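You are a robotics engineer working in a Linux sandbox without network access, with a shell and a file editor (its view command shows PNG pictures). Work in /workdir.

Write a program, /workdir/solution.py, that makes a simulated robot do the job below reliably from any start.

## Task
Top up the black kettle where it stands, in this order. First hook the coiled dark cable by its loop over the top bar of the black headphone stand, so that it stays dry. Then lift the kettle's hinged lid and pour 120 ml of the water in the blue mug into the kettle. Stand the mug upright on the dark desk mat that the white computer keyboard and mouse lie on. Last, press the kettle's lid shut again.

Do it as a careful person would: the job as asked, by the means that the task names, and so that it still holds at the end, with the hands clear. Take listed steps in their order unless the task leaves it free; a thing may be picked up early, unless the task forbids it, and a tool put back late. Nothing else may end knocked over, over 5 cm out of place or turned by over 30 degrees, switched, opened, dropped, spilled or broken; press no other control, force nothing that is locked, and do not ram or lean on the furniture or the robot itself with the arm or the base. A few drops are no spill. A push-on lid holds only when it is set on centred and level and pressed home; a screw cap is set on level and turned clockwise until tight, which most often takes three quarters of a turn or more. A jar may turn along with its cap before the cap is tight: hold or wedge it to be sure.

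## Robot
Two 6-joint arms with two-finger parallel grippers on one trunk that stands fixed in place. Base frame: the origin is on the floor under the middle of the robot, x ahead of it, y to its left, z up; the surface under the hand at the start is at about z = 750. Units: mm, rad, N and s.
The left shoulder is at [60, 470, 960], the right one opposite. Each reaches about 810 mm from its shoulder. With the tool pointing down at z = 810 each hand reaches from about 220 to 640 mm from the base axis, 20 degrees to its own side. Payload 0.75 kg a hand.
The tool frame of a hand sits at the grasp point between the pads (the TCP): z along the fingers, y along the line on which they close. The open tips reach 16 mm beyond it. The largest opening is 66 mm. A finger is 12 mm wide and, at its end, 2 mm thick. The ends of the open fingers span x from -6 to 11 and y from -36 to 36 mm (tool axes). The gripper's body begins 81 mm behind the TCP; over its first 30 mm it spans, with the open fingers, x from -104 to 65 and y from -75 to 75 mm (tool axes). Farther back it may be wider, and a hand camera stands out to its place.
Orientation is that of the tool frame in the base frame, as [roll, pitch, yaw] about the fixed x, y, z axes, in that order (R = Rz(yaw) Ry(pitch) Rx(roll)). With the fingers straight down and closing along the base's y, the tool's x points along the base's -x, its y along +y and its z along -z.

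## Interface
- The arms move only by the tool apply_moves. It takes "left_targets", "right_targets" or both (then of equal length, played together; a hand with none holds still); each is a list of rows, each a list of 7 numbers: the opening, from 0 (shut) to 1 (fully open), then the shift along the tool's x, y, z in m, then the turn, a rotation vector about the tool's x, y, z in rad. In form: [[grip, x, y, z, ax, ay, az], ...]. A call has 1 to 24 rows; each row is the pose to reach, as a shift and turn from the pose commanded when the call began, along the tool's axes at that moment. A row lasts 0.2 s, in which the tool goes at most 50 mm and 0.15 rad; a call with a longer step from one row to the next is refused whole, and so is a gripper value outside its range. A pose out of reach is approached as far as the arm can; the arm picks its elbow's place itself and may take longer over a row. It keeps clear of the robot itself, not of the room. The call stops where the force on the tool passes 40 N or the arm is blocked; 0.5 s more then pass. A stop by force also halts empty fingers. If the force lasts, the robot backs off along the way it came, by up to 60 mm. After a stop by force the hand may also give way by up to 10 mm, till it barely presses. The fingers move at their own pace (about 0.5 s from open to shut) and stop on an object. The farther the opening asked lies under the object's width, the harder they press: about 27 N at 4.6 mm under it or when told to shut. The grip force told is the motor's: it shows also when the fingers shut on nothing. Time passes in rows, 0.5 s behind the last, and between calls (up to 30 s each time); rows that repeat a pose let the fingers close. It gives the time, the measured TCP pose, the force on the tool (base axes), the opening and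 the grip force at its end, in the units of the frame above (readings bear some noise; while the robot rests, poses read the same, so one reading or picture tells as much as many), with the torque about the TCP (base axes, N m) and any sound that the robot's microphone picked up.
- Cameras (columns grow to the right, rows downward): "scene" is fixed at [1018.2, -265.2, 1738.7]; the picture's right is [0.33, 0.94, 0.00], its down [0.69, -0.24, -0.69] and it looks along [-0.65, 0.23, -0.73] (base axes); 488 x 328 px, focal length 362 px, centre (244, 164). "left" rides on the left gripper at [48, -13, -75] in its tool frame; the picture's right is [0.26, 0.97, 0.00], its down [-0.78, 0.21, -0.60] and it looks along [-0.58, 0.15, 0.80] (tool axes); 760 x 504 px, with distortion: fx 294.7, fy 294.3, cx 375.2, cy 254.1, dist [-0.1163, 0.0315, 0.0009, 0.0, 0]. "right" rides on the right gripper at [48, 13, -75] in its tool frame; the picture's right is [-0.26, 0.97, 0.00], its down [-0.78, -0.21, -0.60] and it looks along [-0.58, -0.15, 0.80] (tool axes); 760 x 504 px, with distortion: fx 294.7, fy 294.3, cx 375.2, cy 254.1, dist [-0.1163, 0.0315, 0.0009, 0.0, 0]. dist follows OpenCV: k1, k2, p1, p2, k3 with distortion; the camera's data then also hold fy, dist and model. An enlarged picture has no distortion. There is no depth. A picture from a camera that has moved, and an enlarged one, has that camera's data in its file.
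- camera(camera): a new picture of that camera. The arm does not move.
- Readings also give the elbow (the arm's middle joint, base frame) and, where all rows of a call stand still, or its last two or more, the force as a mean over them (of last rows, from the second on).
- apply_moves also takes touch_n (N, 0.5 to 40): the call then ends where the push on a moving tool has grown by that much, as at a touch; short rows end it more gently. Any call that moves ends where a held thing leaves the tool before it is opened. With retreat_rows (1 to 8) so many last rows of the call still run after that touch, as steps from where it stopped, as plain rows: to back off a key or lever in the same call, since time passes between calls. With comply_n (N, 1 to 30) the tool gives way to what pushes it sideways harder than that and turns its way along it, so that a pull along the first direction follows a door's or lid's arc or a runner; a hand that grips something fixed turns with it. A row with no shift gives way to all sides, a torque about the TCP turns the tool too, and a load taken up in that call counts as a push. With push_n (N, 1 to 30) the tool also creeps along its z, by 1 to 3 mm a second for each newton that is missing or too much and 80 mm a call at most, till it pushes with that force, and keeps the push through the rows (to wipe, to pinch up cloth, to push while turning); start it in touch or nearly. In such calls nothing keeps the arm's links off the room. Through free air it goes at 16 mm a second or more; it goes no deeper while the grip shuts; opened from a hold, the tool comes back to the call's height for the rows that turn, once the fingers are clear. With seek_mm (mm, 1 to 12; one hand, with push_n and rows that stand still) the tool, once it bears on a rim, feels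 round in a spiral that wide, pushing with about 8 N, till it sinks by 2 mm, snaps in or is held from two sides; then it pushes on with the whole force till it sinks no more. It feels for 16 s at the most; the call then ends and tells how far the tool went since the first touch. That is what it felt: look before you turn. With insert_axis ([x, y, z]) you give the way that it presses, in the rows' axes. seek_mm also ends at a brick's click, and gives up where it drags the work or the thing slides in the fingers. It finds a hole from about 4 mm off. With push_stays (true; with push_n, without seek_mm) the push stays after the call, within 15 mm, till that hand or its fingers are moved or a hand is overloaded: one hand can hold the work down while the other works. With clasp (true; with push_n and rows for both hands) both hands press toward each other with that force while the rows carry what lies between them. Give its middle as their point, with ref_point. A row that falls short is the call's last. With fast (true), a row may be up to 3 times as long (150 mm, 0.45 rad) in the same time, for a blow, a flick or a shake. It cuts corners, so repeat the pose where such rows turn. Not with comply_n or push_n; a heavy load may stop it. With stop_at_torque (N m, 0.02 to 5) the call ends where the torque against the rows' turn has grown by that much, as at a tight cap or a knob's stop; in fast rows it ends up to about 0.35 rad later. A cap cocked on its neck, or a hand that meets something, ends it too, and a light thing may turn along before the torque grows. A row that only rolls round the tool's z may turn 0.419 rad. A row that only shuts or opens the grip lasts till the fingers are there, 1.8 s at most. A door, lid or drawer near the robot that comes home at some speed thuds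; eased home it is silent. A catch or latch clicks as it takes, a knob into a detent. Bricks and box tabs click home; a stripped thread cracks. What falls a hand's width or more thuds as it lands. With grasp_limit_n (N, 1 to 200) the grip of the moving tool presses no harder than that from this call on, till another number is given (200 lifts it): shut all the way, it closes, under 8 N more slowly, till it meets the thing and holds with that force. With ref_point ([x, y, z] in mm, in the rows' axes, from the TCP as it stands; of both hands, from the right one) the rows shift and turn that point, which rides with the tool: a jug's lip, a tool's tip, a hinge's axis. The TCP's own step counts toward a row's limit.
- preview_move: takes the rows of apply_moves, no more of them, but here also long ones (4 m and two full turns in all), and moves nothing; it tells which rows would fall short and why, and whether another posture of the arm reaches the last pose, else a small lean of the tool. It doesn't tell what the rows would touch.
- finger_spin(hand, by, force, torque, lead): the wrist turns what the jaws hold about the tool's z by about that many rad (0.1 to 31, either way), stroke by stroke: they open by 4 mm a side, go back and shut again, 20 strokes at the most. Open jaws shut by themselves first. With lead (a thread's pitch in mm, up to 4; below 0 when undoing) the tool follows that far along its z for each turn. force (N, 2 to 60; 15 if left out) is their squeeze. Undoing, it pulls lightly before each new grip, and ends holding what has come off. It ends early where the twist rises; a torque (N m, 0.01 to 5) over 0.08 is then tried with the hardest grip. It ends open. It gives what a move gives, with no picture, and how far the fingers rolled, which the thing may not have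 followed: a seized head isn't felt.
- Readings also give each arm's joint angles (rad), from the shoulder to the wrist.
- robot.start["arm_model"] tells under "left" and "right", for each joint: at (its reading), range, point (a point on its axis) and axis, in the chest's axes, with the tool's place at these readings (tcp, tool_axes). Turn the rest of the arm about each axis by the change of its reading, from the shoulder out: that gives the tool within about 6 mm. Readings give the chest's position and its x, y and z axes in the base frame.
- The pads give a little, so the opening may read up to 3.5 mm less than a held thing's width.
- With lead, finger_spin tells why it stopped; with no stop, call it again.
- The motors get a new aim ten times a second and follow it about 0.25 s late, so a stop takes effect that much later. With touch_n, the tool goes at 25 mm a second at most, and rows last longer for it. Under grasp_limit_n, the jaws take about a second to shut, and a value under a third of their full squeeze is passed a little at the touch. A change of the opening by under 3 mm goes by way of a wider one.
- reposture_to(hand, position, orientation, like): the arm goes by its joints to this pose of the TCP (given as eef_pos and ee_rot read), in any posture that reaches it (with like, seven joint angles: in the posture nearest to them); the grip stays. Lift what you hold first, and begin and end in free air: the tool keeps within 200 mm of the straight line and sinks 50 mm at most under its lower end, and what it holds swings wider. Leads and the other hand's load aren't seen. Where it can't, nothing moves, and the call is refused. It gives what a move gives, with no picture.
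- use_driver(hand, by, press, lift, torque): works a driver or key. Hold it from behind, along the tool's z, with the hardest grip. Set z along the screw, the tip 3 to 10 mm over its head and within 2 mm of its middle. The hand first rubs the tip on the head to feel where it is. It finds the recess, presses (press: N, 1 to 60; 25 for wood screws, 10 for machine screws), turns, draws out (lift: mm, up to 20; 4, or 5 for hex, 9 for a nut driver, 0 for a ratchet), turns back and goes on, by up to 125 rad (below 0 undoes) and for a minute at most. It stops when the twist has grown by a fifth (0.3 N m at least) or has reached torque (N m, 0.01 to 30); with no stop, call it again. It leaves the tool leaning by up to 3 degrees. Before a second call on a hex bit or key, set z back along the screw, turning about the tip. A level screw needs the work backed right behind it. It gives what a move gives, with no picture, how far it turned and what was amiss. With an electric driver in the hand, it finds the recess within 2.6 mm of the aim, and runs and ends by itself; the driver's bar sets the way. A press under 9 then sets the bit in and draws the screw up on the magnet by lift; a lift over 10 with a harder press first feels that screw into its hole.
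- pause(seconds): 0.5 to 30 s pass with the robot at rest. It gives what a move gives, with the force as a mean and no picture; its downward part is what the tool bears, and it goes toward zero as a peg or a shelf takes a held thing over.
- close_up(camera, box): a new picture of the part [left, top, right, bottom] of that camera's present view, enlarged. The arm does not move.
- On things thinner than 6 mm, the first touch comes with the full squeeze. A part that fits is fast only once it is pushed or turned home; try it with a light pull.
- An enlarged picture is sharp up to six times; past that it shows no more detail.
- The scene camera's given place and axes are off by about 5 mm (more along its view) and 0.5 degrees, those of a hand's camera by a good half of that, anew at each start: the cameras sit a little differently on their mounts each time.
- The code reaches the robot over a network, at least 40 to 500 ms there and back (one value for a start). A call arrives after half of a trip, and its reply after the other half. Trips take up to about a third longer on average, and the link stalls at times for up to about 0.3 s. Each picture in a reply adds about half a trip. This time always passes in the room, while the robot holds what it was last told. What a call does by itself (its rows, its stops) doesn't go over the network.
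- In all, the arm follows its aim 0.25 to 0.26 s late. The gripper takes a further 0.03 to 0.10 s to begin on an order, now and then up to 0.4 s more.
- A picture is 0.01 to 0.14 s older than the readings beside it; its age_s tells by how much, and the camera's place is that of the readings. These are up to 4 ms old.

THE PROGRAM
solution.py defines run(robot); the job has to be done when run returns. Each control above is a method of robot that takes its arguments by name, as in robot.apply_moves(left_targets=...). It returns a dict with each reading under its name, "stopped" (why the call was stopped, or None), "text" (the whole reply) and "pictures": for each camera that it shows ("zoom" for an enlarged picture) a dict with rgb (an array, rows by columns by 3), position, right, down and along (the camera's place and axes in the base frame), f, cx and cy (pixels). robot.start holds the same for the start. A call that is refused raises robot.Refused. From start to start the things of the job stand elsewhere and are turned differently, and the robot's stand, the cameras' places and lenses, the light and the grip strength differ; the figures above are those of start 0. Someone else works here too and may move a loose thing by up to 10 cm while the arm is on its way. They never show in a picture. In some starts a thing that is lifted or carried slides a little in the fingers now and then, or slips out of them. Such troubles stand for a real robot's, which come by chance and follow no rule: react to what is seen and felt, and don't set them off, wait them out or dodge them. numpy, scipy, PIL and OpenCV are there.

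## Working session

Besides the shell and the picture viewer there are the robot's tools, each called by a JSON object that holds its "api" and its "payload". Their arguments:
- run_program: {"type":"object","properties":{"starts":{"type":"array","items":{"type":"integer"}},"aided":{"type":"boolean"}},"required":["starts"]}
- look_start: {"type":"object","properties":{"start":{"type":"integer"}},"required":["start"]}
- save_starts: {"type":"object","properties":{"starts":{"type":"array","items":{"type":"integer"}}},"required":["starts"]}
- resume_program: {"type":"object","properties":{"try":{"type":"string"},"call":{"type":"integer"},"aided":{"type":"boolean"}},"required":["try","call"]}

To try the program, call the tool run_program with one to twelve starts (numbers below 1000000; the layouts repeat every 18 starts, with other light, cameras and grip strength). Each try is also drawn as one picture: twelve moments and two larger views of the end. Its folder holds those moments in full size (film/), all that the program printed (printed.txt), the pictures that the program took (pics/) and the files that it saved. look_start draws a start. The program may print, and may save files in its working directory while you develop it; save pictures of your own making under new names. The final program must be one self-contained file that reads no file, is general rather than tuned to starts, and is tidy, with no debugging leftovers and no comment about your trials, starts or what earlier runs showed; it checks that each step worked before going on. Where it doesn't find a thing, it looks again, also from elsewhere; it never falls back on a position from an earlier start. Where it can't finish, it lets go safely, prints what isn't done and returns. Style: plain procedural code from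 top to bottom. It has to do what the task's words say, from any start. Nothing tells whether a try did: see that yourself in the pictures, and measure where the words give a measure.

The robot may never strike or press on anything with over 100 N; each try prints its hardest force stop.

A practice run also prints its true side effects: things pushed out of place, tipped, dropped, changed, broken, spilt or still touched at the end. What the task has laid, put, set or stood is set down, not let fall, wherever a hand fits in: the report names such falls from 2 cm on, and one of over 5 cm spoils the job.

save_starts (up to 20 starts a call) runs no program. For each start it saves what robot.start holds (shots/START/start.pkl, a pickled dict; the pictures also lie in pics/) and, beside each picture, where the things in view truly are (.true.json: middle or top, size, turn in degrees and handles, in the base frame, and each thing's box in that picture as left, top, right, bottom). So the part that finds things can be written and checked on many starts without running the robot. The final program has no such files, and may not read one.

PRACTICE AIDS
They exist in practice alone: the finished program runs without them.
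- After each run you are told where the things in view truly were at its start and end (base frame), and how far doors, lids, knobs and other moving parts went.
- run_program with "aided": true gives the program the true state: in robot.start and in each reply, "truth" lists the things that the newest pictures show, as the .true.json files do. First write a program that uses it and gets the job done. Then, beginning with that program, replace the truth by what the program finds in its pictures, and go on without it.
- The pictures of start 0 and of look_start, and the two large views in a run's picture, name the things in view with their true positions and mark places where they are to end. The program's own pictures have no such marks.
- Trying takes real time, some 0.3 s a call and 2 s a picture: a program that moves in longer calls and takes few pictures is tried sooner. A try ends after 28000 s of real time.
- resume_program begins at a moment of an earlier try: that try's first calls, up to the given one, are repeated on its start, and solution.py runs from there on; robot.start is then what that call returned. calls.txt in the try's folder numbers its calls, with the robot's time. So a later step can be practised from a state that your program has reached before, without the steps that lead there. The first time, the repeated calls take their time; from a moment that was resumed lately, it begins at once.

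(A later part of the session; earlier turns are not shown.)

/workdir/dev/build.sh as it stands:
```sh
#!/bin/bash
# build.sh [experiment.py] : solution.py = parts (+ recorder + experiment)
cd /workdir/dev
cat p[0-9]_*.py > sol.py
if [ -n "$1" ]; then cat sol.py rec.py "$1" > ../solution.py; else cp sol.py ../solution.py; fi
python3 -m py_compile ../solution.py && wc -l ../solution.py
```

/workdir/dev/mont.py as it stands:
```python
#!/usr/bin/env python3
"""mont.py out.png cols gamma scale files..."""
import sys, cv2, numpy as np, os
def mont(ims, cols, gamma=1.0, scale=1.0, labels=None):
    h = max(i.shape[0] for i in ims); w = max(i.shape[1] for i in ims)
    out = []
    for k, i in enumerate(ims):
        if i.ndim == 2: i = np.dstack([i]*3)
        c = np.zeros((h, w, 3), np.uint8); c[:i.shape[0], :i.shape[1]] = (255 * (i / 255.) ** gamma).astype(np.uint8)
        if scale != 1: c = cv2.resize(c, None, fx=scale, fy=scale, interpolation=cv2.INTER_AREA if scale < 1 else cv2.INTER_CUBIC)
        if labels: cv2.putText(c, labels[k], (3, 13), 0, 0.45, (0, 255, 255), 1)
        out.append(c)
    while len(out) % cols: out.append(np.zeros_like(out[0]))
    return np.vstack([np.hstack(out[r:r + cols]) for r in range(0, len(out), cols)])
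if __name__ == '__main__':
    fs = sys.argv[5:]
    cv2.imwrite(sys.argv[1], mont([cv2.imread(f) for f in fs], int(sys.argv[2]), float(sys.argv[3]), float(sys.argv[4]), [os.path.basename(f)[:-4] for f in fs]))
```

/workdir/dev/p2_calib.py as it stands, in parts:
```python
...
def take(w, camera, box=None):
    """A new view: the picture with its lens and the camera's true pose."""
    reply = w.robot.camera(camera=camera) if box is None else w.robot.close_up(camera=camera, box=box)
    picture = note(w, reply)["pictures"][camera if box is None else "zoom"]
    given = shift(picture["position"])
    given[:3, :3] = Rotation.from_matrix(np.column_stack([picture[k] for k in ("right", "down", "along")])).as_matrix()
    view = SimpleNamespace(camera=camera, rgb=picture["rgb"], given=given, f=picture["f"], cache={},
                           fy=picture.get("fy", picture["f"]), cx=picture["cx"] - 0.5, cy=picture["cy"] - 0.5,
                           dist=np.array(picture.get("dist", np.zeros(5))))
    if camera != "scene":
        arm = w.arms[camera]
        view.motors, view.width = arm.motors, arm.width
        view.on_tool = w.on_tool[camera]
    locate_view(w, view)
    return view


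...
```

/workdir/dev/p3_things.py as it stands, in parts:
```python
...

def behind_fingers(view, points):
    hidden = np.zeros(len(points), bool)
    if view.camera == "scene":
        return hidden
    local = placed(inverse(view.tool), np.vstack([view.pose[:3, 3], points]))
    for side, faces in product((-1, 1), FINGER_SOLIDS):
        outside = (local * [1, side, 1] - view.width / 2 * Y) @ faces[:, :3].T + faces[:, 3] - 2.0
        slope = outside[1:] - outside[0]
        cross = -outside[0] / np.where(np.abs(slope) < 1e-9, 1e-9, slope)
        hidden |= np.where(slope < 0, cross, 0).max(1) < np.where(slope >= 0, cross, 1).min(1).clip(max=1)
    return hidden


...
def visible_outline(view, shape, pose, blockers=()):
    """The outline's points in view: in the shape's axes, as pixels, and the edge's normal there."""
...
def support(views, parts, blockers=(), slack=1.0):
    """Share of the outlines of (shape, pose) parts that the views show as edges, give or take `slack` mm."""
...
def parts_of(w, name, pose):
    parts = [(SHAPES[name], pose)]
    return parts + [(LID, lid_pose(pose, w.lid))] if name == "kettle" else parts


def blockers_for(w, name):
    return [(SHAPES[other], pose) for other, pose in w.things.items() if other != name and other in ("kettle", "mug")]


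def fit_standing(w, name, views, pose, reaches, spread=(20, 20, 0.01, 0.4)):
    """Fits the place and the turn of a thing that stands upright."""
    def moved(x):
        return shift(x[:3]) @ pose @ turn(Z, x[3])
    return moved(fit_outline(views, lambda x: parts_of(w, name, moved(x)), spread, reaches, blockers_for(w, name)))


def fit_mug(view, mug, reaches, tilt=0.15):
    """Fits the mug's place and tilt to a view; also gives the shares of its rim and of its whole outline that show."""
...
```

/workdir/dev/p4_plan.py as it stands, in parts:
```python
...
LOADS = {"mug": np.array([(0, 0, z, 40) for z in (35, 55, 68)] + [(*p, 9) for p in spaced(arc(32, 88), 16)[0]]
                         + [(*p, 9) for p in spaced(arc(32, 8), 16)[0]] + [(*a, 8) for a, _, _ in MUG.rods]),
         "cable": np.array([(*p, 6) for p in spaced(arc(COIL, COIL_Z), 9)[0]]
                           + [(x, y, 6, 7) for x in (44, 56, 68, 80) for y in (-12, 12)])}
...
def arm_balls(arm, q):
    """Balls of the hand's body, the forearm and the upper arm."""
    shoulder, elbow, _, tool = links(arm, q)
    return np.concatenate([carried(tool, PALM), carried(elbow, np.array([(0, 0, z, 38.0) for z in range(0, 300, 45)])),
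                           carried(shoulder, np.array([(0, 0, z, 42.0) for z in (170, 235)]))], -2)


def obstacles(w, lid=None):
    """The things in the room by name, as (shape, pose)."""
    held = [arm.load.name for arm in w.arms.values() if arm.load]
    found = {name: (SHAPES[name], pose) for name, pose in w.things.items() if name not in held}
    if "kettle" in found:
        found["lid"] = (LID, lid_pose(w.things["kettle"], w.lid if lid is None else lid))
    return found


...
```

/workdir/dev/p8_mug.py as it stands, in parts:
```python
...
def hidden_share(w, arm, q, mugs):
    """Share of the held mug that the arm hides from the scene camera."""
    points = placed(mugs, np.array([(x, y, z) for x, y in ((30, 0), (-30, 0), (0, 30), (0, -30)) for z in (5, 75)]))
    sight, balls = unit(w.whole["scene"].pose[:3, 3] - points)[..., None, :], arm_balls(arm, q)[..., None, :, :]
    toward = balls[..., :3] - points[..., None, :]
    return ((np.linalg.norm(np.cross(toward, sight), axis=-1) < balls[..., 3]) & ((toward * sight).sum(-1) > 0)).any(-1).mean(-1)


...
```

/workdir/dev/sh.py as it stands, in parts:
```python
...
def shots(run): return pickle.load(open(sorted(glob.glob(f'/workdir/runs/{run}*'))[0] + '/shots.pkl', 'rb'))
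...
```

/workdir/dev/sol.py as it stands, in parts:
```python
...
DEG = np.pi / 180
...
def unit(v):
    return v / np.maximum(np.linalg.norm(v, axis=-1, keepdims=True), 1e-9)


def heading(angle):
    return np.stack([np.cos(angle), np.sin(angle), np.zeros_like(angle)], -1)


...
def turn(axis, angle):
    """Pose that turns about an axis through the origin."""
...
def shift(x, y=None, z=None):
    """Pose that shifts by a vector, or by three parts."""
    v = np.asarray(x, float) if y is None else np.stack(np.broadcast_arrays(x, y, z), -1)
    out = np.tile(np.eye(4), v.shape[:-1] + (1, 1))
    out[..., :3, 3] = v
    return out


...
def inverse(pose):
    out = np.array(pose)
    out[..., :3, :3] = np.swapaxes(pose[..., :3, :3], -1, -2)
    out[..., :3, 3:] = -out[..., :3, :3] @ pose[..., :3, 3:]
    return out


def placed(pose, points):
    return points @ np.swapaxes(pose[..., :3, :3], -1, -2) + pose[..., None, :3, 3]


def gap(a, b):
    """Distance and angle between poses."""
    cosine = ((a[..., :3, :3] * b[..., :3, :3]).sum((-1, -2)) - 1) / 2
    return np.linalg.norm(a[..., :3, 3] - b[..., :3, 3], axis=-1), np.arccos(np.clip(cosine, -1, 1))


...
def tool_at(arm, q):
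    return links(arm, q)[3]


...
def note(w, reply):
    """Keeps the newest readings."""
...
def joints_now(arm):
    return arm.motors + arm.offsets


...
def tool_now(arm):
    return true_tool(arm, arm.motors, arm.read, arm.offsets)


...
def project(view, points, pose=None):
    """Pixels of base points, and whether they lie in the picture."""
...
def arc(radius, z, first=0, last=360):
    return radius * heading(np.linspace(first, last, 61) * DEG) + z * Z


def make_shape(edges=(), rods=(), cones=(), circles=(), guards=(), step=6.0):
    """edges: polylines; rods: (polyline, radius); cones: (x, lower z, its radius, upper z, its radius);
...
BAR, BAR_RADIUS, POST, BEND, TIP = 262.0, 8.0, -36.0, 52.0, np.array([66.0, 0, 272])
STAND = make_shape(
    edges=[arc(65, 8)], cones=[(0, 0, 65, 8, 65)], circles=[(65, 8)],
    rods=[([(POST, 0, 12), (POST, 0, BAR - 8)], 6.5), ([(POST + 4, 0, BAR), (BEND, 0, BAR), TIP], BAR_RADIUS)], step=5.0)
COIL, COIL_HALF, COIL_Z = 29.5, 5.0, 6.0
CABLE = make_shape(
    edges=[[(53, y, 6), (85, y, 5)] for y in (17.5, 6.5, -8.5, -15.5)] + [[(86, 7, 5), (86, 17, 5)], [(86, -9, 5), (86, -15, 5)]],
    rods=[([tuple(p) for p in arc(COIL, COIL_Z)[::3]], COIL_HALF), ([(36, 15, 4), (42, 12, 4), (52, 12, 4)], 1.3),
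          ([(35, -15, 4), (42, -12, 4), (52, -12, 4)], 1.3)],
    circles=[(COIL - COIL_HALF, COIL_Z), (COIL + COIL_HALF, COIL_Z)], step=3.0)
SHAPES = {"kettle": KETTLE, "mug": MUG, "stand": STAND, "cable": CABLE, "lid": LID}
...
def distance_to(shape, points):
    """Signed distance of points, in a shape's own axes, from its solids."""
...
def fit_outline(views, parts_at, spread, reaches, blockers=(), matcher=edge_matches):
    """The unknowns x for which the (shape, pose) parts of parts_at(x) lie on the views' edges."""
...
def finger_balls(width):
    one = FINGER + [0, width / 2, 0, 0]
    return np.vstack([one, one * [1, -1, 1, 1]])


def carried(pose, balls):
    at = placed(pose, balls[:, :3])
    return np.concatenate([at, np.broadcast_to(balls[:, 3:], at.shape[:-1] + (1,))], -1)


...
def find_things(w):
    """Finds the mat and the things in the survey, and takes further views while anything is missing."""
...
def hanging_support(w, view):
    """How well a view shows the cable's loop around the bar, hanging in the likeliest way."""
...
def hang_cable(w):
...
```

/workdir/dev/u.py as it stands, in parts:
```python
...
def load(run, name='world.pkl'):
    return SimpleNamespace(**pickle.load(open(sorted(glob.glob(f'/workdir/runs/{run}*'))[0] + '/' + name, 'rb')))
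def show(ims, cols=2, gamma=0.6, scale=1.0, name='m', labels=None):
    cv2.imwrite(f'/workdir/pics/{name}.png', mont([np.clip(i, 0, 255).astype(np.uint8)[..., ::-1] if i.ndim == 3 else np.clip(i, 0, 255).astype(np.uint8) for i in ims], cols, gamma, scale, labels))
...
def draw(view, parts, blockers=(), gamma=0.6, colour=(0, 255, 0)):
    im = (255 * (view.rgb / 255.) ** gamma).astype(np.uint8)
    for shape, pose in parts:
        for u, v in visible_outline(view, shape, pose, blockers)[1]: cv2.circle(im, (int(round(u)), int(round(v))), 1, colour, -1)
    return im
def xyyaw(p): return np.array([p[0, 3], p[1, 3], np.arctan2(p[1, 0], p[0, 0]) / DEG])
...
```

View /workdir/pics/m.png

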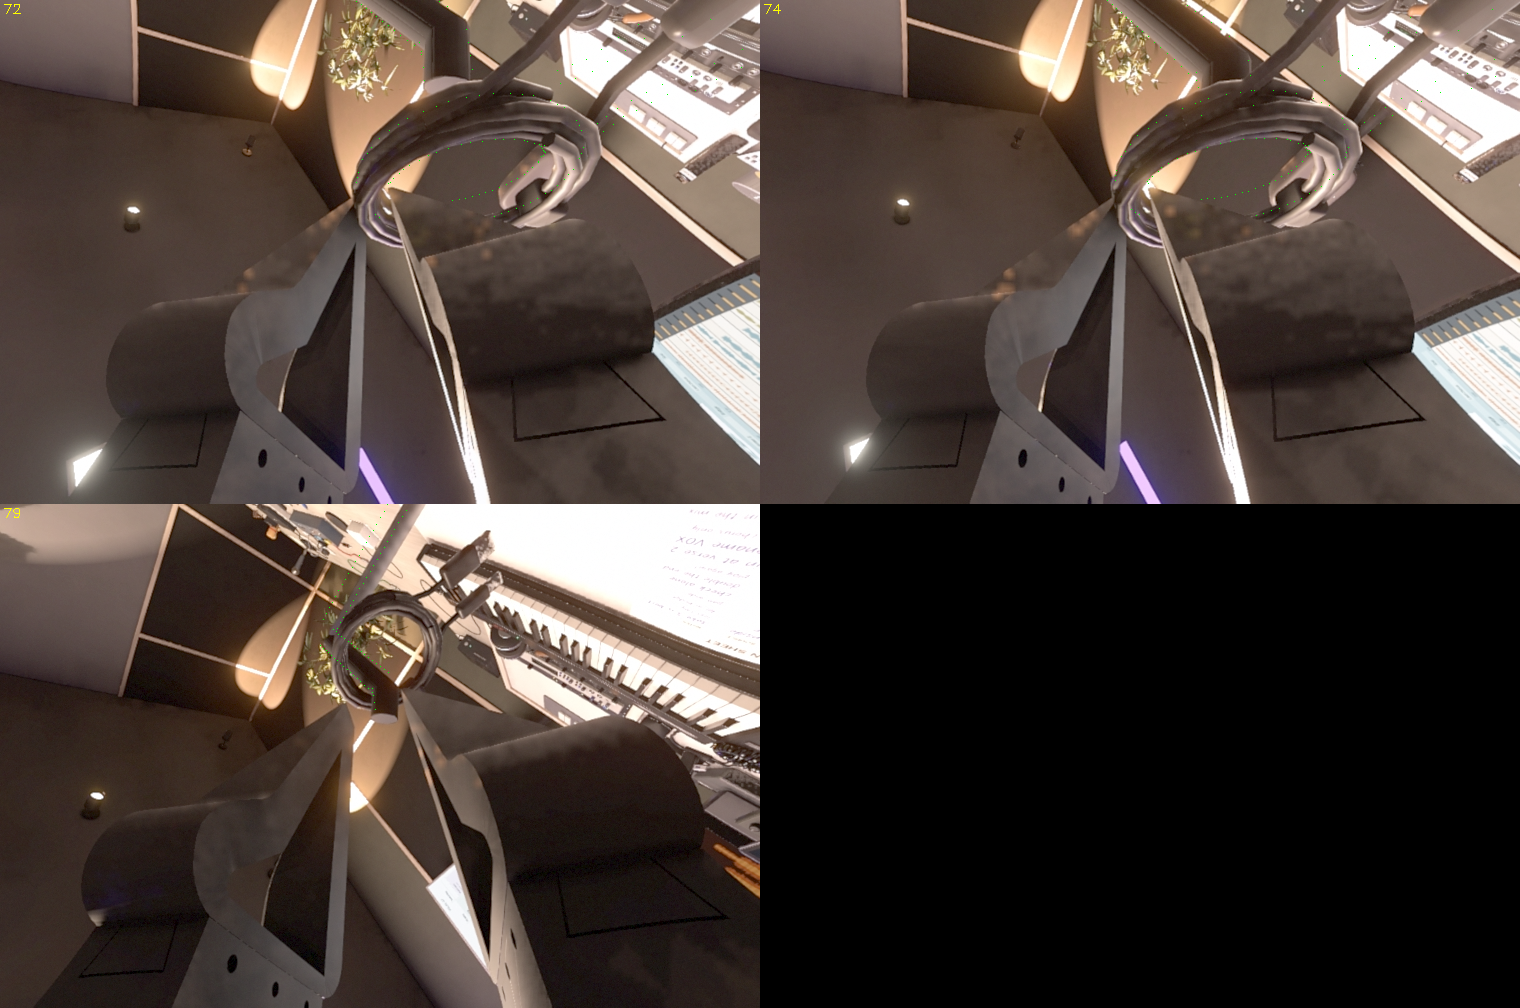

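```bash
cd /workdir/dev; cat > t60.py <<'EOF'
from u import *
for run in ['023_start1_','023_start3','023_start5','023_start11','023_start17']:
    d = glob.glob('/workdir/runs/' + run.rstrip('_'))[0]
    L = pickle.load(open(d + '/log.pkl', 'rb')); S = pickle.load(open(d + '/shots.pkl', 'rb'))
    w = SimpleNamespace(**pickle.load(open(d + '/hang_cable.pkl', 'rb')))
    arm = w.arms['right']
    k = [i for i, e in enumerate(L) if e[0] == 'apply_moves' and 'right_targets' in e[1] and abs(e[1]['right_targets'][0][0] - 19 / 66) < 1e-3][0]
    v = [v for v in S if v.call < k][-1]; v2 = [v for v in S if v.call > k][0]
    hold = v.loads['right'][1]; st = v2.things['stand']
    print(run, 'release call', k)
    for c in (k - 1, k, k + 1):
        note(w, L[c][2]); T = inverse(st) @ tool_now(arm)
        tr = {t['name'] + (' top' if 'top' in t else ''): t for t in L[c][2].get('truth', [])}
        fb = carried(T, finger_balls(arm.width))
        dist = distance_to(STAND, fb[:, :3]) - fb[:, 3]
        cab = tr.get('coiled cable'); top = tr.get('headphone stand top')
        print('  ', c, 'tcp', T[:3, 3].round(), 'z', T[:3, 2], 'y', T[:3, 1], 'fingers', dist[:21].min().round(1), dist[21:].min().round(1), 'coil', (T @ hold)[:3, 3].round(), cab and (cab['centre'], cab['tilt']), top and (top['top'], top['yaw']))
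EOF
python3 t60.py; cat > t61.py <<'EOF'
from u import *
for d in sorted(glob.glob('/workdir/runs/*/log.pkl')):
    try: L = pickle.load(open(d, 'rb'))
    except Exception: continue
    last = {}
    for c, e in enumerate(L):
        for t in e[2].get('truth', []):
            n = t['name'] + (' top' if 'top' in t else '')
            p = np.array(t.get('top', t.get('centre', [0, 0, 0])), float)
            if n in last and n in ('coiled cable', 'mug', 'kettle', 'headphone stand top') and np.linalg.norm(p - last[n]) > 14 and abs(p[2] - last[n][2]) < 2 and (p[2] < 800 or n not in ('coiled cable', 'mug')):
                print(d.split('/')[3], c, n, last[n], p)
            last[n] = p
EOF
python3 t61.py | head -40
```

```text
023_start1_ release call 76
   75 tcp [ 27.  23. 285.] z [-0.83 -0.55  0.11] y [ 0.33 -0.64 -0.69] fingers 8.5 24.4 coil [ 18.   2. 258.] ([424.0, -440.0, 995.0], 72) ([432.0, -458.0, 1020.0], -176.0)
   76 tcp [ 27.  24. 285.] z [-0.83 -0.55  0.11] y [ 0.33 -0.64 -0.69] fingers 5.0 28.7 coil [ 18.   2. 258.] ([425.0, -451.0, 990.0], 87) ([433.0, -456.0, 1020.0], -177.0)
   77 tcp [ 77.  56. 278.] z [-0.83 -0.55  0.12] y [ 0.33 -0.64 -0.69] fingers 30.6 47.3 coil [ 68.  34. 251.] ([428.0, -415.0, 978.0], 90) ([428.0, -447.0, 1020.0], -168.0)
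023_start3 release call 62
   61 tcp [ 22.  36. 256.] z [ 0.82 -0.36 -0.44] y [-0.28 -0.93  0.24] fingers 13.7 29.4 coil [ 32.   3. 259.] ([483.0, -361.0, 1010.0], 101) ([468.0, -373.0, 1020.0], -177.0)
   62 tcp [ 22.  36. 256.] z [ 0.82 -0.36 -0.45] y [-0.28 -0.93  0.24] fingers 10.0 33.4 coil [ 32.   3. 259.] ([479.0, -369.0, 990.0], 73) ([468.0, -373.0, 1020.0], -177.0)
   63 tcp [-27.  58. 283.] z [ 0.82 -0.36 -0.45] y [-0.28 -0.93  0.24] fingers 35.3 54.5 coil [-17.  25. 286.] ([474.0, -379.0, 977.0], 92) ([468.0, -373.0, 1020.0], -177.0)
023_start5 release call 57
   56 tcp [ 32.  36. 255.] z [-0.59 -0.29 -0.75] y [-0.18  0.96 -0.23] fingers 32.4 12.7 coil [ 19.   2. 255.] ([450.0, -285.0, 987.0], 76) ([452.0, -302.0, 1020.0], 178.0)
   57 tcp [ 31.  36. 256.] z [-0.59 -0.29 -0.75] y [-0.18  0.96 -0.23] fingers 35.8 8.9 coil [ 18.   2. 255.] ([455.0, -300.0, 976.0], 88) ([452.0, -302.0, 1020.0], 178.0)
   58 tcp [ 66.  53. 304.] z [-0.59 -0.29 -0.75] y [-0.19  0.96 -0.23] fingers 52.8 34.5 coil [ 55.  19. 303.] ([455.0, -300.0, 976.0], 88) ([452.0, -302.0, 1020.0], 178.0)
023_start11 release call 65
   64 tcp [ 28. -31. 274.] z [-0.48 -0.13 -0.87] y [ 0.22  0.94 -0.27] fingers 9.9 28.8 coil [ 20.  -1. 256.] ([431.0, -442.0, 997.0], 68) ([409.0, -454.0, 1020.0], 160.0)
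   65 tcp [ 27. -31. 276.] z [-0.48 -0.13 -0.86] y [ 0.22  0.94 -0.27] fingers 9.1 32.3 coil [ 19.  -1. 257.] ([410.0, -445.0, 976.0], 89) ([409.0, -454.0, 1020.0], 160.0)
   66 tcp [ 57. -23. 328.] z [-0.48 -0.13 -0.87] y [ 0.22  0.94 -0.27] fingers 34.6 50.6 coil [ 49.   7. 310.] ([413.0, -446.0, 976.0], 87) ([409.0, -454.0, 1020.0], 160.0)
023_start17 release call 56
   55 tcp [ 34.  35. 252.] z [-0.69 -0.34 -0.64] y [-0.06  0.91 -0.42] fingers 32.4 10.6 coil [ 19.   4. 255.] ([422.0, -366.0, 994.0], 81) ([428.0, -384.0, 1020.0], 170.0)
   56 tcp [ 33.  34. 252.] z [-0.69 -0.34 -0.64] y [-0.06  0.9  -0.42] fingers 35.9 6.1 coil [ 18.   3. 255.] ([426.0, -380.0, 976.0], 92) ([428.0, -384.0, 1020.0], 170.0)
   57 tcp [ 75.  54. 291.] z [-0.69 -0.34 -0.63] y [-0.06  0.9  -0.43] fingers 49.1 30.9 coil [ 60.  23. 294.] ([426.0, -380.0, 976.0], 93) ([428.0, -384.0, 1020.0], 170.0)
005_start0 45 coiled cable [ 379. -242.  757.] [ 445. -230.  757.]
017_start7 45 coiled cable [ 337. -213.  757.] [ 334. -274.  757.]
023_start0 45 coiled cable [ 379. -242.  757.] [ 459. -220.  757.]
023_start3 44 coiled cable [ 381. -229.  757.] [ 477. -223.  757.]
023_start3 53 coiled cable [ 477. -223.  757.] [ 471. -209.  757.]
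```

```bash
cd /workdir/dev; python3 - <<'EOF'
import re
def sub(f, a, b):
    s = open(f).read(); assert s.count(a) == 1, (f, a, s.count(a)); open(f, 'w').write(s.replace(a, b))
sub('p2_calib.py', '''                           dist=np.array(picture.get("dist", np.zeros(5))))
''', '''                           dist=np.array(picture.get("dist", np.zeros(5))),
                           screen=np.vstack([in_the_way(arm, camera) for arm in w.arms.values()]))
''')
sub('p3_things.py', '''def behind_fingers(view, points):
    hidden = np.zeros(len(points), bool)
    if view.camera == "scene":
        return hidden
''', '''def behind_balls(balls, points, eye):
    """Whether balls hide points from an eye."""
    sight, toward = unit(eye - points)[..., None, :], balls[..., None, :, :3] - points[..., None, :]
    along = (toward * sight).sum(-1)
    return (((toward ** 2).sum(-1) - along ** 2 < balls[..., None, :, 3] ** 2)
            & (along > 0) & (along < np.linalg.norm(eye - points, axis=-1)[..., None])).any(-1)


def behind_robot(view, points):
    hidden = behind_balls(view.screen, points, view.pose[:3, 3])
    if view.camera == "scene":
        return hidden
''')
for f in ['p3_things.py']:
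    s = open(f).read().replace('behind_fingers', 'behind_robot'); open(f, 'w').write(s)
sub('p4_plan.py', '''def obstacles(w, lid=None):''', '''def in_the_way(arm, camera):
    """Balls of an arm, and of the cable in its hand, that may block a camera's sight; its own hand's camera is told apart."""
    q, balls = joints_now(arm), [np.zeros((0, 4))]
    if camera == "scene":
        balls += [arm_balls(arm, q), carried(tool_at(arm, q), finger_balls(arm.width))]
    if arm.load and arm.load.name == "cable":
        balls.append(carried(tool_at(arm, q) @ arm.load.pose, LOADS["cable"] + [0, 0, 0, 1.5]))
    return np.vstack(balls)


def obstacles(w, lid=None):''')
sub('p8_mug.py', '''    sight, balls = unit(w.whole["scene"].pose[:3, 3] - points)[..., None, :], arm_balls(arm, q)[..., None, :, :]
    toward = balls[..., :3] - points[..., None, :]
    return ((np.linalg.norm(np.cross(toward, sight), axis=-1) < balls[..., 3]) & ((toward * sight).sum(-1) > 0)).any(-1).mean(-1)
''', '''    return behind_balls(arm_balls(arm, q), points, w.whole["scene"].pose[:3, 3]).mean(-1)
''')
EOF
./build.sh; cat >> u.py <<'EOF'
def run_dir(run): return (glob.glob(f'/workdir/runs/{run}') or sorted(glob.glob(f'/workdir/runs/{run}*')))[0]
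def each_shot(run):
    """(w, view, next view's things, log) at each of a run's pictures"""
    d = run_dir(run)
    ck = [c for c in ('fail', 'shut_lid', 'open_lid', 'hang_cable', 'find_things') if os.path.exists(f'{d}/{c}.pkl')][0]
    w = SimpleNamespace(**pickle.load(open(f'{d}/{ck}.pkl', 'rb')))
    S = pickle.load(open(d + '/shots.pkl', 'rb')); L = pickle.load(open(d + '/log.pkl', 'rb'))
    at = 0
    for k, v in enumerate(S):
        for e in L[at:v.call + 1]: note(w, e[2])
        at = v.call
        w.things, w.lid = dict(v.things), v.lid
        for h, arm in w.arms.items():
            arm.load = v.loads[h] and SimpleNamespace(name=v.loads[h][0], pose=v.loads[h][1])
        v.screen = np.vstack([in_the_way(arm, v.camera) for arm in w.arms.values()])
        yield w, v, S[min(k + 1, len(S) - 1)], L
EOF
cat > t62.py <<'EOF'
from u import *
import re
rng = np.random.default_rng(1)
for run in sys.argv[1:]:
    conf = {int(m[1]): m[2] for m in re.finditer(r'\[(\d+)\] confirm (\w+)', open(run_dir(run) + '/trace.txt').read())}
    for w, v, nxt, L in each_shot(run):
        if v.call not in conf: continue
        name = conf[v.call]
        def trial(prior):
            pose = fit_standing(w, name, [v], prior, (7, 4, 2.5, 1.5), (8, 8, 2, 0.1))
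            if name == 'mug':
                rim, share, _ = fit_mug(v, pose, (5, 3, 1.5), 0.002); pose[:3, 3] = rim[:3, 3]; return pose, share
            return pose, support([v], parts_of(w, name, pose), blockers_for(w, name), 1.5)
        p0, s0 = trial(w.things[name])
        n = sum(len(visible_outline(v, sh, p, blockers_for(w, name))[0]) for sh, p in parts_of(w, name, p0))
        bad = []
        for k in range(14):
            d = rng.uniform(15, 100) * heading(rng.uniform(0, 6.3))
            p, s = trial(shift(d) @ w.things[name])
            if gap(p, p0)[0] > 8: bad.append((round(s, 2), round(np.linalg.norm(d)), round(gap(p, p0)[0])))
        print(run, v.call, name, 'true', round(s0, 2), 'n', n, 'false', [tuple(map(float, b)) for b in sorted(bad)[::-1][:3]], flush=True)
EOF
(python3 t62.py 023_start0 023_start1 023_start3 > /tmp/a.txt &  python3 t62.py 023_start5 023_start11 023_start17 > /tmp/b.txt; wait); cat /tmp/a.txt /tmp/b.txt | sed 's/023_start//; s/\.0\([,)]\)/\1/g'
```

```text
1853 ../solution.py
0 44 cable true 0.66 n 191 false [(0.18, 62, 64), (0.17, 27, 22), (0.15, 59, 60)]
0 46 cable true 0.09 n 169 false [(0.21, 54, 53), (0.13, 29, 26), (0.12, 59, 59)]
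0 52 cable true 0.73 n 182 false [(0.14, 38, 34), (0.13, 28, 28), (0.1, 72, 69)]
0 54 cable true 0.72 n 168 false [(0.16, 24, 24), (0.13, 71, 69), (0.09, 37, 41)]
0 64 stand true 0.21 n 19 false [(0.22, 53, 53), (0.2, 74, 69), (0.2, 24, 20)]
0 76 stand true 0.16 n 7 false [(0.12, 59, 57), (0.11, 33, 32), (0.1, 97, 93)]
0 83 stand true 0.08 n 23 false [(0.1, 16, 11), (0.09, 79, 75), (0.09, 46, 51)]
0 90 stand true 0.07 n 16 false [(0.25, 63, 66), (0.18, 66, 64), (0.14, 82, 86)]
0 95 stand true 0.32 n 122 false [(0.35, 19, 20), (0.23, 37, 40), (0.21, 27, 23)]
0 97 stand true 0.29 n 117 false [(0.26, 52, 50), (0.23, 17, 14), (0.12, 42, 44)]
0 102 stand true 0.1 n 180 false [(0.28, 97, 97), (0.27, 39, 38), (0.26, 51, 48)]
0 104 stand true 0.2 n 165 false [(0.34, 83, 86), (0.27, 48, 39), (0.23, 68, 69)]
0 107 stand true 0.04 n 112 false [(0.24, 86, 85), (0.23, 78, 78), (0.14, 57, 56)]
1 44 cable true 0.6 n 69 false [(0.1, 61, 62), (0.08, 32, 37), (0.06, 25, 23)]
1 46 cable true 0.67 n 138 false [(0.32, 23, 20), (0.3, 75, 79), (0.25, 49, 54)]
1 55 stand true 0.23 n 12 false [(0.24, 51, 49), (0.14, 89, 90), (0.11, 38, 41)]
1 64 stand true 0.03 n 12 false [(0.2, 88, 87), (0.12, 83, 82), (0.09, 15, 10)]
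1 72 stand true 0.31 n 20 false [(0.37, 46, 43), (0.26, 17, 18), (0.22, 81, 78)]
1 74 stand true 0.36 n 25 false [(0.43, 55, 60), (0.34, 22, 20), (0.29, 46, 43)]
1 79 stand true 0.36 n 81 false [(0.33, 94, 97), (0.32, 30, 28), (0.32, 19, 16)]
1 83 kettle true 0.7 n 146 false [(0.21, 48, 45), (0.17, 59, 64), (0.16, 61, 62)]
1 85 kettle true 0.71 n 123 false [(0.26, 80, 80), (0.24, 35, 34), (0.23, 88, 86)]
1 98 mug true 1.0 n 187 false [(0.12, 33, 35), (0.07, 80, 75), (0.07, 67, 73)]
1 105 mug true 0.73 n 200 false [(0.13, 75, 73), (0.08, 69, 72), (0.06, 35, 28)]
1 107 mug true 0.73 n 201 false [(0.12, 70, 74), (0.07, 75, 76), (0.04, 66, 63)]
3 43 cable true 0.67 n 184 false [(0.28, 18, 19), (0.23, 19, 21), (0.17, 89, 96)]
3 45 cable true 0.09 n 196 false [(0.41, 94, 93), (0.37, 93, 93), (0.25, 64, 68)]
3 49 cable true 0.61 n 147 false [(0.31, 16, 14), (0.2, 27, 21), (0.17, 21, 18)]
3 51 cable true 0.62 n 199 false [(0.35, 16, 11), (0.34, 20, 18), (0.28, 95, 100)]
3 58 stand true 0.43 n 25 false [(0.19, 15, 11), (0.18, 98, 98), (0.07, 44, 41)]
3 60 stand true 0.43 n 24 false [(0.12, 87, 90), (0.11, 46, 44), (0.1, 19, 18)]
3 65 stand true 0.65 n 136 false [(0.43, 25, 25), (0.35, 18, 16), (0.28, 33, 32)]
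3 71 kettle true 0.61 n 243 false [(0.25, 16, 14), (0.17, 56, 58), (0.17, 34, 33)]
3 73 kettle true 0.54 n 219 false [(0.2, 23, 23), (0.15, 46, 46), (0.14, 54, 53)]
3 87 mug true 1.0 n 219 false [(0.13, 85, 78), (0.1, 96, 101), (0.08, 60, 65)]
3 93 mug true 0.71 n 52 false [(0.1, 20, 14), (0.05, 80, 78), (0.04, 73, 78)]
3 95 mug true 0.72 n 43 false [(0.08, 76, 76), (0.07, 16, 16), (0.02, 100, 100)]
5 43 cable true 0.66 n 187 false [(0.21, 79, 79), (0.2, 85, 85), (0.16, 41, 43)]
5 45 cable true 0.61 n 199 false [(0.4, 18, 15), (0.28, 86, 88), (0.27, 58, 62)]
5 53 stand true 0.71 n 192 false [(0.13, 85, 84), (0.12, 83, 84), (0.12, 72, 69)]
5 55 stand true 0.73 n 180 false [(0.19, 47, 50), (0.1, 86, 85), (0.1, 49, 53)]
5 60 stand true 0.59 n 156 false [(0.3, 39, 39), (0.28, 37, 35), (0.28, 24, 23)]
5 65 kettle true 0.64 n 213 false [(0.29, 26, 24), (0.22, 31, 34), (0.2, 22, 23)]
5 67 kettle true 0.6 n 172 false [(0.24, 16, 16), (0.23, 17, 16), (0.22, 16, 16)]
5 80 mug true 1.0 n 117 false [(0.08, 82, 77), (0.08, 61, 62), (0.07, 18, 12)]
5 86 mug true 0.74 n 202 false [(0.08, 67, 70), (0.07, 78, 78), (0.05, 72, 76)]
5 88 mug true 0.72 n 202 false [(0.08, 85, 77), (0.08, 54, 59), (0.05, 44, 41)]
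11 42 cable true 0.64 n 143 false [(0.31, 21, 18), (0.28, 69, 68), (0.26, 18, 14)]
11 44 cable true 0.59 n 196 false [(0.37, 70, 68), (0.26, 48, 46), (0.25, 38, 36)]
11 51 cable true 0.66 n 147 false [(0.22, 57, 59), (0.19, 47, 46), (0.17, 85, 87)]
11 53 cable true 0.66 n 196 false [(0.31, 56, 55), (0.3, 48, 48), (0.3, 29, 28)]
11 61 stand true 0.37 n 133 false [(0.21, 23, 22), (0.14, 38, 34), (0.12, 75, 70)]
11 63 stand true 0.49 n 143 false [(0.24, 27, 26), (0.19, 24, 27), (0.18, 60, 61)]
11 68 stand true 0.38 n 166 false [(0.44, 28, 22), (0.36, 97, 94), (0.36, 15, 18)]
11 73 kettle true 0.66 n 189 false [(0.2, 17, 19), (0.18, 41, 39), (0.15, 47, 45)]
11 75 kettle true 0.67 n 178 false [(0.25, 27, 25), (0.23, 37, 38), (0.22, 22, 23)]
11 91 mug true 1.0 n 221 false [(0.08, 30, 22), (0.08, 19, 18), (0.06, 82, 78)]
11 97 mug true 0.77 n 191 false [(0.12, 82, 77), (0.09, 61, 67), (0.04, 94, 93)]
11 99 mug true 0.73 n 186 false [(0.11, 85, 76), (0.1, 70, 73), (0.03, 99, 99)]
17 43 cable true 0.73 n 189 false [(0.41, 15, 12), (0.18, 23, 21), (0.17, 24, 22)]
17 45 cable true 0.67 n 176 false [(0.21, 64, 65), (0.2, 36, 38), (0.19, 25, 23)]
17 52 stand true 0.7 n 191 false [(0.26, 27, 30), (0.24, 34, 38), (0.22, 52, 50)]
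17 54 stand true 0.71 n 179 false [(0.3, 43, 37), (0.26, 18, 17), (0.25, 19, 17)]
17 59 stand true 0.53 n 172 false [(0.26, 68, 68), (0.23, 31, 30), (0.15, 44, 43)]
17 64 kettle true 0.67 n 246 false [(0.36, 16, 11), (0.25, 27, 27), (0.18, 38, 39)]
17 66 kettle true 0.63 n 174 false [(0.25, 16, 14), (0.23, 20, 23), (0.14, 49, 50)]
17 81 mug true 0.92 n 185 false [(0.09, 72, 74), (0.08, 74, 75), (0.07, 79, 74)]
17 87 mug true 0.68 n 122 false [(0.07, 52, 57), (0.05, 43, 42), (0.05, 32, 22)]
17 89 mug true 0.72 n 133 false [(0.12, 18, 17), (0.02, 64, 64), (0.02, 35, 31)]
```

```bash
cd /workdir/dev; ls /workdir/runs; ls /workdir/runs/*/find_things.pkl /workdir/runs/*/world.pkl 2>/dev/null | wc -l; cat > t63.py <<'EOF'
from u import *
rng = np.random.default_rng(1)
seen = set()
for f in sorted(glob.glob('/workdir/runs/*/find_things.pkl'))[::-1]:
    st = f.split('/')[3].split('_')[1]
    if st in seen: continue
    seen.add(st)
    w = SimpleNamespace(**pickle.load(open(f, 'rb')))
    for v in w.views: v.screen = np.zeros((0, 4))
    out = []
    for name in ('stand', 'kettle', 'cable'):
        v = max([v for v in w.views if v.camera == 'scene'], key=lambda v: len(visible_outline(v, SHAPES[name], w.things[name])[0]))
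        def trial(prior):
            pose = fit_standing(w, name, [v], prior, (7, 4, 2.5, 1.5), (8, 8, 0.01, 0.1))
            return pose, support([v], parts_of(w, name, pose), blockers_for(w, name), 1.5)
        p0, s0 = trial(w.things[name])
        bad = [0]
        for k in range(10):
            p, s = trial(shift(rng.uniform(15, 100) * heading(rng.uniform(0, 6.3))) @ w.things[name])
            if gap(p, p0)[0] > 8: bad.append(s)
        out.append(f'{name} {s0:.2f} n {len(visible_outline(v, SHAPES[name], p0)[0])} d {np.round(xyyaw(p0) - xyyaw(w.things[name]), 1)} false {max(bad):.2f}')
    print(st, w.whole['scene'].pose[:3, 3].round(), ' | '.join(out), flush=True)
EOF
python3 t63.py
```

```text
002_start0
003_start4
003_start7
004_start0
004_start15
005_start0
006_start0
007_start0
008_start0
009_start0
010_start0
011_start0
012_start0
013_start2
014_start2
015_start2
016_start2
017_start0
017_start17
017_start7
018_start17
019_start17
020_start17
021_start7
022_start7
023_start0
023_start1
023_start11
023_start17
023_start3
023_start5
13
start5 [ 358. 1058. 1801.] stand 0.64 n 154 d [-0.2 -1.6  1.2] false 0.42 | kettle 0.68 n 226 d [ 1.  -1.5 -0.2] false 0.26 | cable 0.47 n 199 d [ 0.3 -0.5 -1. ] false 0.18
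start3 [ 185. -915. 1909.] stand 0.77 n 201 d [0.7 3.5 1.7] false 0.47 | kettle 0.72 n 215 d [ 0.2  2.5 -1.8] false 0.24 | cable 0.73 n 199 d [ 0.6  0.6 -0.4] false 0.13
start17 [1029. -152. 1628.] stand 0.69 n 193 d [-2.5  1.5  7.1] false 0.36 | kettle 0.76 n 189 d [-3.   1.   0.9] false 0.39 | cable 0.68 n 192 d [ 0.4 -0.2 -0. ] false 0.39
start11 [1011. -289. 1644.] stand 0.68 n 222 d [0.1 0.3 0.8] false 0.28 | kettle 0.75 n 168 d [-1.5 -0.1 -2. ] false 0.31 | cable 0.72 n 199 d [-0.  -0.1 -0.4] false 0.31
start1 [ 547. -537. 1780.] stand 0.66 n 174 d [-0.2  0.5 -0.4] false 0.30 | kettle 0.74 n 258 d [-0.2  0.5 -0.1] false 0.22 | cable 0.68 n 170 d [ 0.1 -0.   0.1] false 0.32
start0 [1018. -265. 1739.] stand 0.67 n 196 d [ 2.2 -0.3  2.1] false 0.43 | kettle 0.78 n 170 d [-1.3  0.6  1.4] false 0.22 | cable 0.65 n 199 d [-1.8  0.7  0.5] false 0.13
start7 [ 684. -509. 1693.] stand 0.77 n 201 d [  -1.5   -0.7 -358.2] false 0.32 | kettle 0.68 n 205 d [-0.4  0.6 -1.7] false 0.15 | cable 0.73 n 199 d [-0.1 -0.  -0.3] false 0.16
start2 [1186.  -69. 1556.] stand 0.68 n 139 d [-2.2  0.3  7.5] false 0.14 | kettle 0.66 n 233 d [0.2 1.7 0.8] false 0.27 | cable 0.70 n 199 d [-2.4 -0.5 -1.7] false 0.22
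```

```bash
cd /workdir/dev; grep -h "fit_kettle" /workdir/runs/02[0-3]*/trace.txt | sed -E 's/.*-> \((np\.)?(True|False)_?, (np.float64\()?([0-9.]+).*/\2 \4/' | sort | uniq -c | tr '\n' ';'; cat > t64.py <<'EOF'
from u import *
import re
rng = np.random.default_rng(1)
for run in sys.argv[1:]:
    conf = {int(m[1]) for m in re.finditer(r'\[(\d+)\] hanging_support', open(run_dir(run) + '/trace.txt').read())}
    for w, v, nxt, L in each_shot(run):
        if v.call not in conf: continue
        w.things['stand'] = st = nxt.things['stand']
        t = time.time(); s0 = hanging_support(w, v); t = time.time() - t; bad = []
        for d in ((0, 55, 0), (0, -55, 0), (0, 0, 60), (0, 0, -70), (0, 45, 45), (0, -45, 45)):
            w.things['stand'] = st @ shift(*d); bad.append(hanging_support(w, v))
        print(run, v.call, round(s0, 2), np.round(bad, 2), round(t, 1), flush=True)
EOF
(python3 t64.py 023_start0 023_start1 023_start3 > /tmp/a.txt &  python3 t64.py 023_start5 023_start11 023_start17 > /tmp/b.txt; wait); cat /tmp/a.txt /tmp/b.txt
```

```text
      1 True 0.49;      2 True 0.53;      3 True 0.57;      2 True 0.58;      1 True 0.6;      1 True 0.61;      2 True 0.62;      4 True 0.63;      2 True 0.65;      1 True 0.66;      1 True 0.67;023_start1 79 0.48 [0.48 0.42 0.31 0.41 0.39 0.36] 0.2
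023_start3 65 0.49 [0.22 0.26 0.33 0.47 0.25 0.19] 0.2
023_start5 60 0.43 [0.31 0.19 0.27 0.43 0.38 0.17] 0.3
023_start11 68 0.49 [0.29 0.25 0.29 0.47 0.41 0.25] 0.3
023_start17 59 0.42 [0.26 0.21 0.25 0.28 0.32 0.15] 0.3
```

```bash
cd /workdir/dev; cat > t65.py <<'EOF'
from u import *
import re
ims = []
for run in ['023_start1', '023_start3', '023_start5', '023_start11', '023_start17']:
    conf = {int(m[1]) for m in re.finditer(r'\[(\d+)\] hanging_support', open(run_dir(run) + '/trace.txt').read())}
    for w, view, nxt, L in each_shot(run):
        if view.call not in conf: continue
        w.things['stand'] = nxt.things['stand']
        def hung(x):
            return (w.things["stand"] @ shift(x[0], x[1], BAR + BAR_RADIUS) @ turn(Z, x[2]) @ turn(Y, x[3] + np.pi / 2)
                @ shift(COIL - COIL_HALF, 0, 0) @ turn(Z, x[4]) @ shift(0, 0, -COIL_Z))
        guesses = [np.array([along, 0, swing * DEG, 0, spin * DEG]) for along, swing, spin in product(range(-20, 60, 8), (-45, -22, 0, 22, 45), (-35, 0, 35))]
        guesses.sort(key=lambda x: -support([view], [(CABLE, hung(x))], (), 4))
        fits = [guess + fit_outline([view], lambda x: [(CABLE, hung(guess + x))], [5, 4, 0.2, 0.15, 0.3], (5, 3, 2)) for guess in guesses[:3]]
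        x = max(fits, key=lambda x: support([view], [(CABLE, hung(x))], (), 1.5))
        im = draw(view, [(CABLE, hung(x))]); c = project(view, hung(x)[:3, 3])[0].astype(int)
        im = cv2.copyMakeBorder(im, 150, 150, 150, 150, cv2.BORDER_CONSTANT)[c[1]:c[1] + 300, c[0]:c[0] + 300]
        ims.append(cv2.resize(im, None, fx=1.5, fy=1.5)); print(run, x)
show(ims, 3, 1.0)
EOF
python3 t65.py
```

```text
023_start1 [-12.42   0.24  -0.81  -0.01   0.05]
023_start3 [-17.61   0.12   0.75   0.05   0.41]
023_start5 [11.75 -1.43  0.29 -0.05  0.05]
023_start11 [ 4.66  0.98 -0.81 -0.   -0.12]
023_start17 [19.78  0.46  0.31  0.04 -0.  ]
```

View /workdir/pics/m.png

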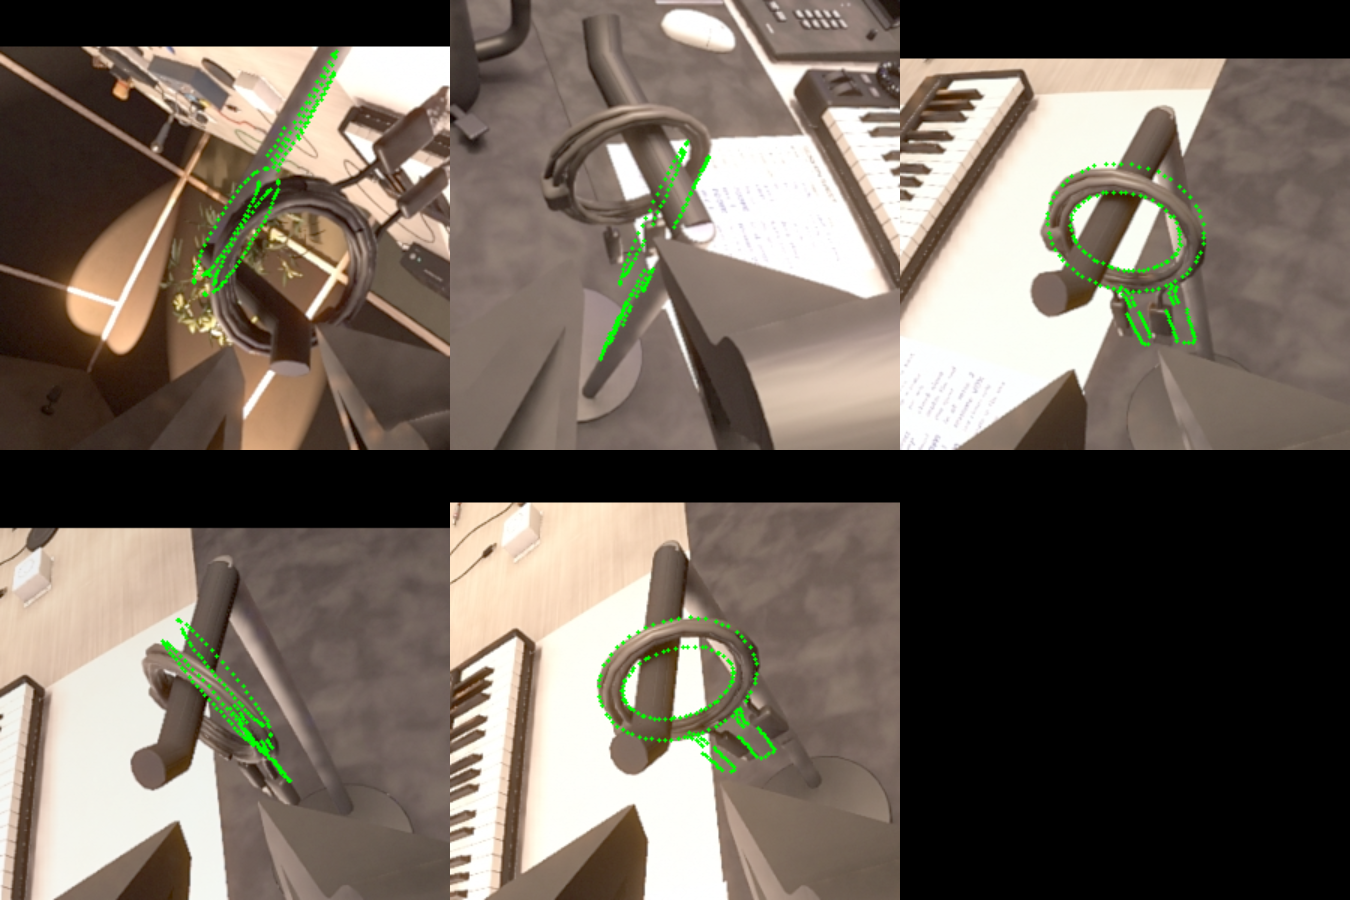

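```bash
cd /workdir/dev; cat > t65.py <<'EOF'
from u import *
import re
LOOP = make_shape(rods=[([tuple(p) for p in arc(COIL, 0)[::3]], float(sys.argv[1]))], step=3.0)
def hang_fit(w, view):
    def hung(x):
        return (w.things["stand"] @ shift(x[0], 0, BAR) @ turn(Z, x[1]) @ turn(X, x[2])
                @ shift(0, 0, x[4] + BAR_RADIUS + COIL_HALF - COIL) @ turn(Y, x[3] + np.pi / 2))
    guesses = [np.array([along, swing * DEG, rock * DEG, 0, 0]) for along, swing, rock in product(range(-22, 60, 6), range(-36, 37, 18), range(-40, 41, 20))]
    guesses = [x for x in guesses if abs(unit(placed(inverse(hung(x)), view.pose[None, :3, 3]))[0, 2]) > 0.45]
    guesses.sort(key=lambda x: -support([view], [(LOOP, hung(x))], (), 3))
    fits = [guess + fit_outline([view], lambda x: [(LOOP, hung(guess + x))], [5, 0.2, 0.2, 0.15, 2], (4, 3, 2)) for guess in guesses[:5]]
    return max([(support([view], [(LOOP, hung(x))], (), 1.5), hung(x), x) for x in fits] or [(0, None, None)], key=lambda r: r[0])
ims = []
for run in ['023_start1', '023_start3', '023_start5', '023_start11', '023_start17', '017_start7', '017_start17', '013_start2']:
    if not os.path.exists(run_dir(run) + '/trace.txt'): continue
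    conf = {int(m[1]) for m in re.finditer(r'\[(\d+)\] hanging_support', open(run_dir(run) + '/trace.txt').read())}
    for w, view, nxt, L in each_shot(run):
        if view.call not in conf: continue
        st = w.things['stand'] = nxt.things['stand']
        t = time.time(); s, pose, x = hang_fit(w, view); t = time.time() - t; bad = []
        for d in ((0, 55, 0), (0, -55, 0), (0, 0, 60), (0, 0, -70), (0, 45, 45), (0, -45, 45), (0, 45, -45), (0, -45, -45)):
            w.things['stand'] = st @ shift(*d); bad.append(hang_fit(w, view)[0])
        im = draw(view, [(LOOP, pose)]); c = project(view, pose[:3, 3])[0].astype(int)
        im = cv2.copyMakeBorder(im, 150, 150, 150, 150, cv2.BORDER_CONSTANT)[c[1] + 50:c[1] + 250, c[0] + 50:c[0] + 250]
        ims.append(cv2.resize(im, None, fx=1.5, fy=1.5)); print(run, round(s, 2), x, np.round(bad, 2), round(t, 1))
show(ims, 4, 1.0)
EOF
python3 t65.py 4.5
```

```text
023_start1 0.49 [37.76  0.38  0.03 -0.04  0.21] [0.26 0.38 0.21 0.26 0.33 0.27 0.29 0.26] 0.4
023_start3 0.48 [ 8.84 -0.19  0.05 -0.01 -0.49] [0.25 0.25 0.3  0.37 0.26 0.2  0.19 0.39] 0.4
023_start5 0.48 [14.31  0.22  0.05 -0.05  0.62] [0.21 0.17 0.19 0.29 0.26 0.17 0.18 0.37] 0.4
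023_start11 0.26 [-4.1  -0.36  0.71 -0.   -0.72] [0.21 0.22 0.19 0.26 0.19 0.15 0.16 0.24] 0.4
023_start17 0.48 [14.99  0.29  0.04  0.01 -0.97] [0.19 0.18 0.2  0.21 0.25 0.14 0.21 0.41] 0.4
```

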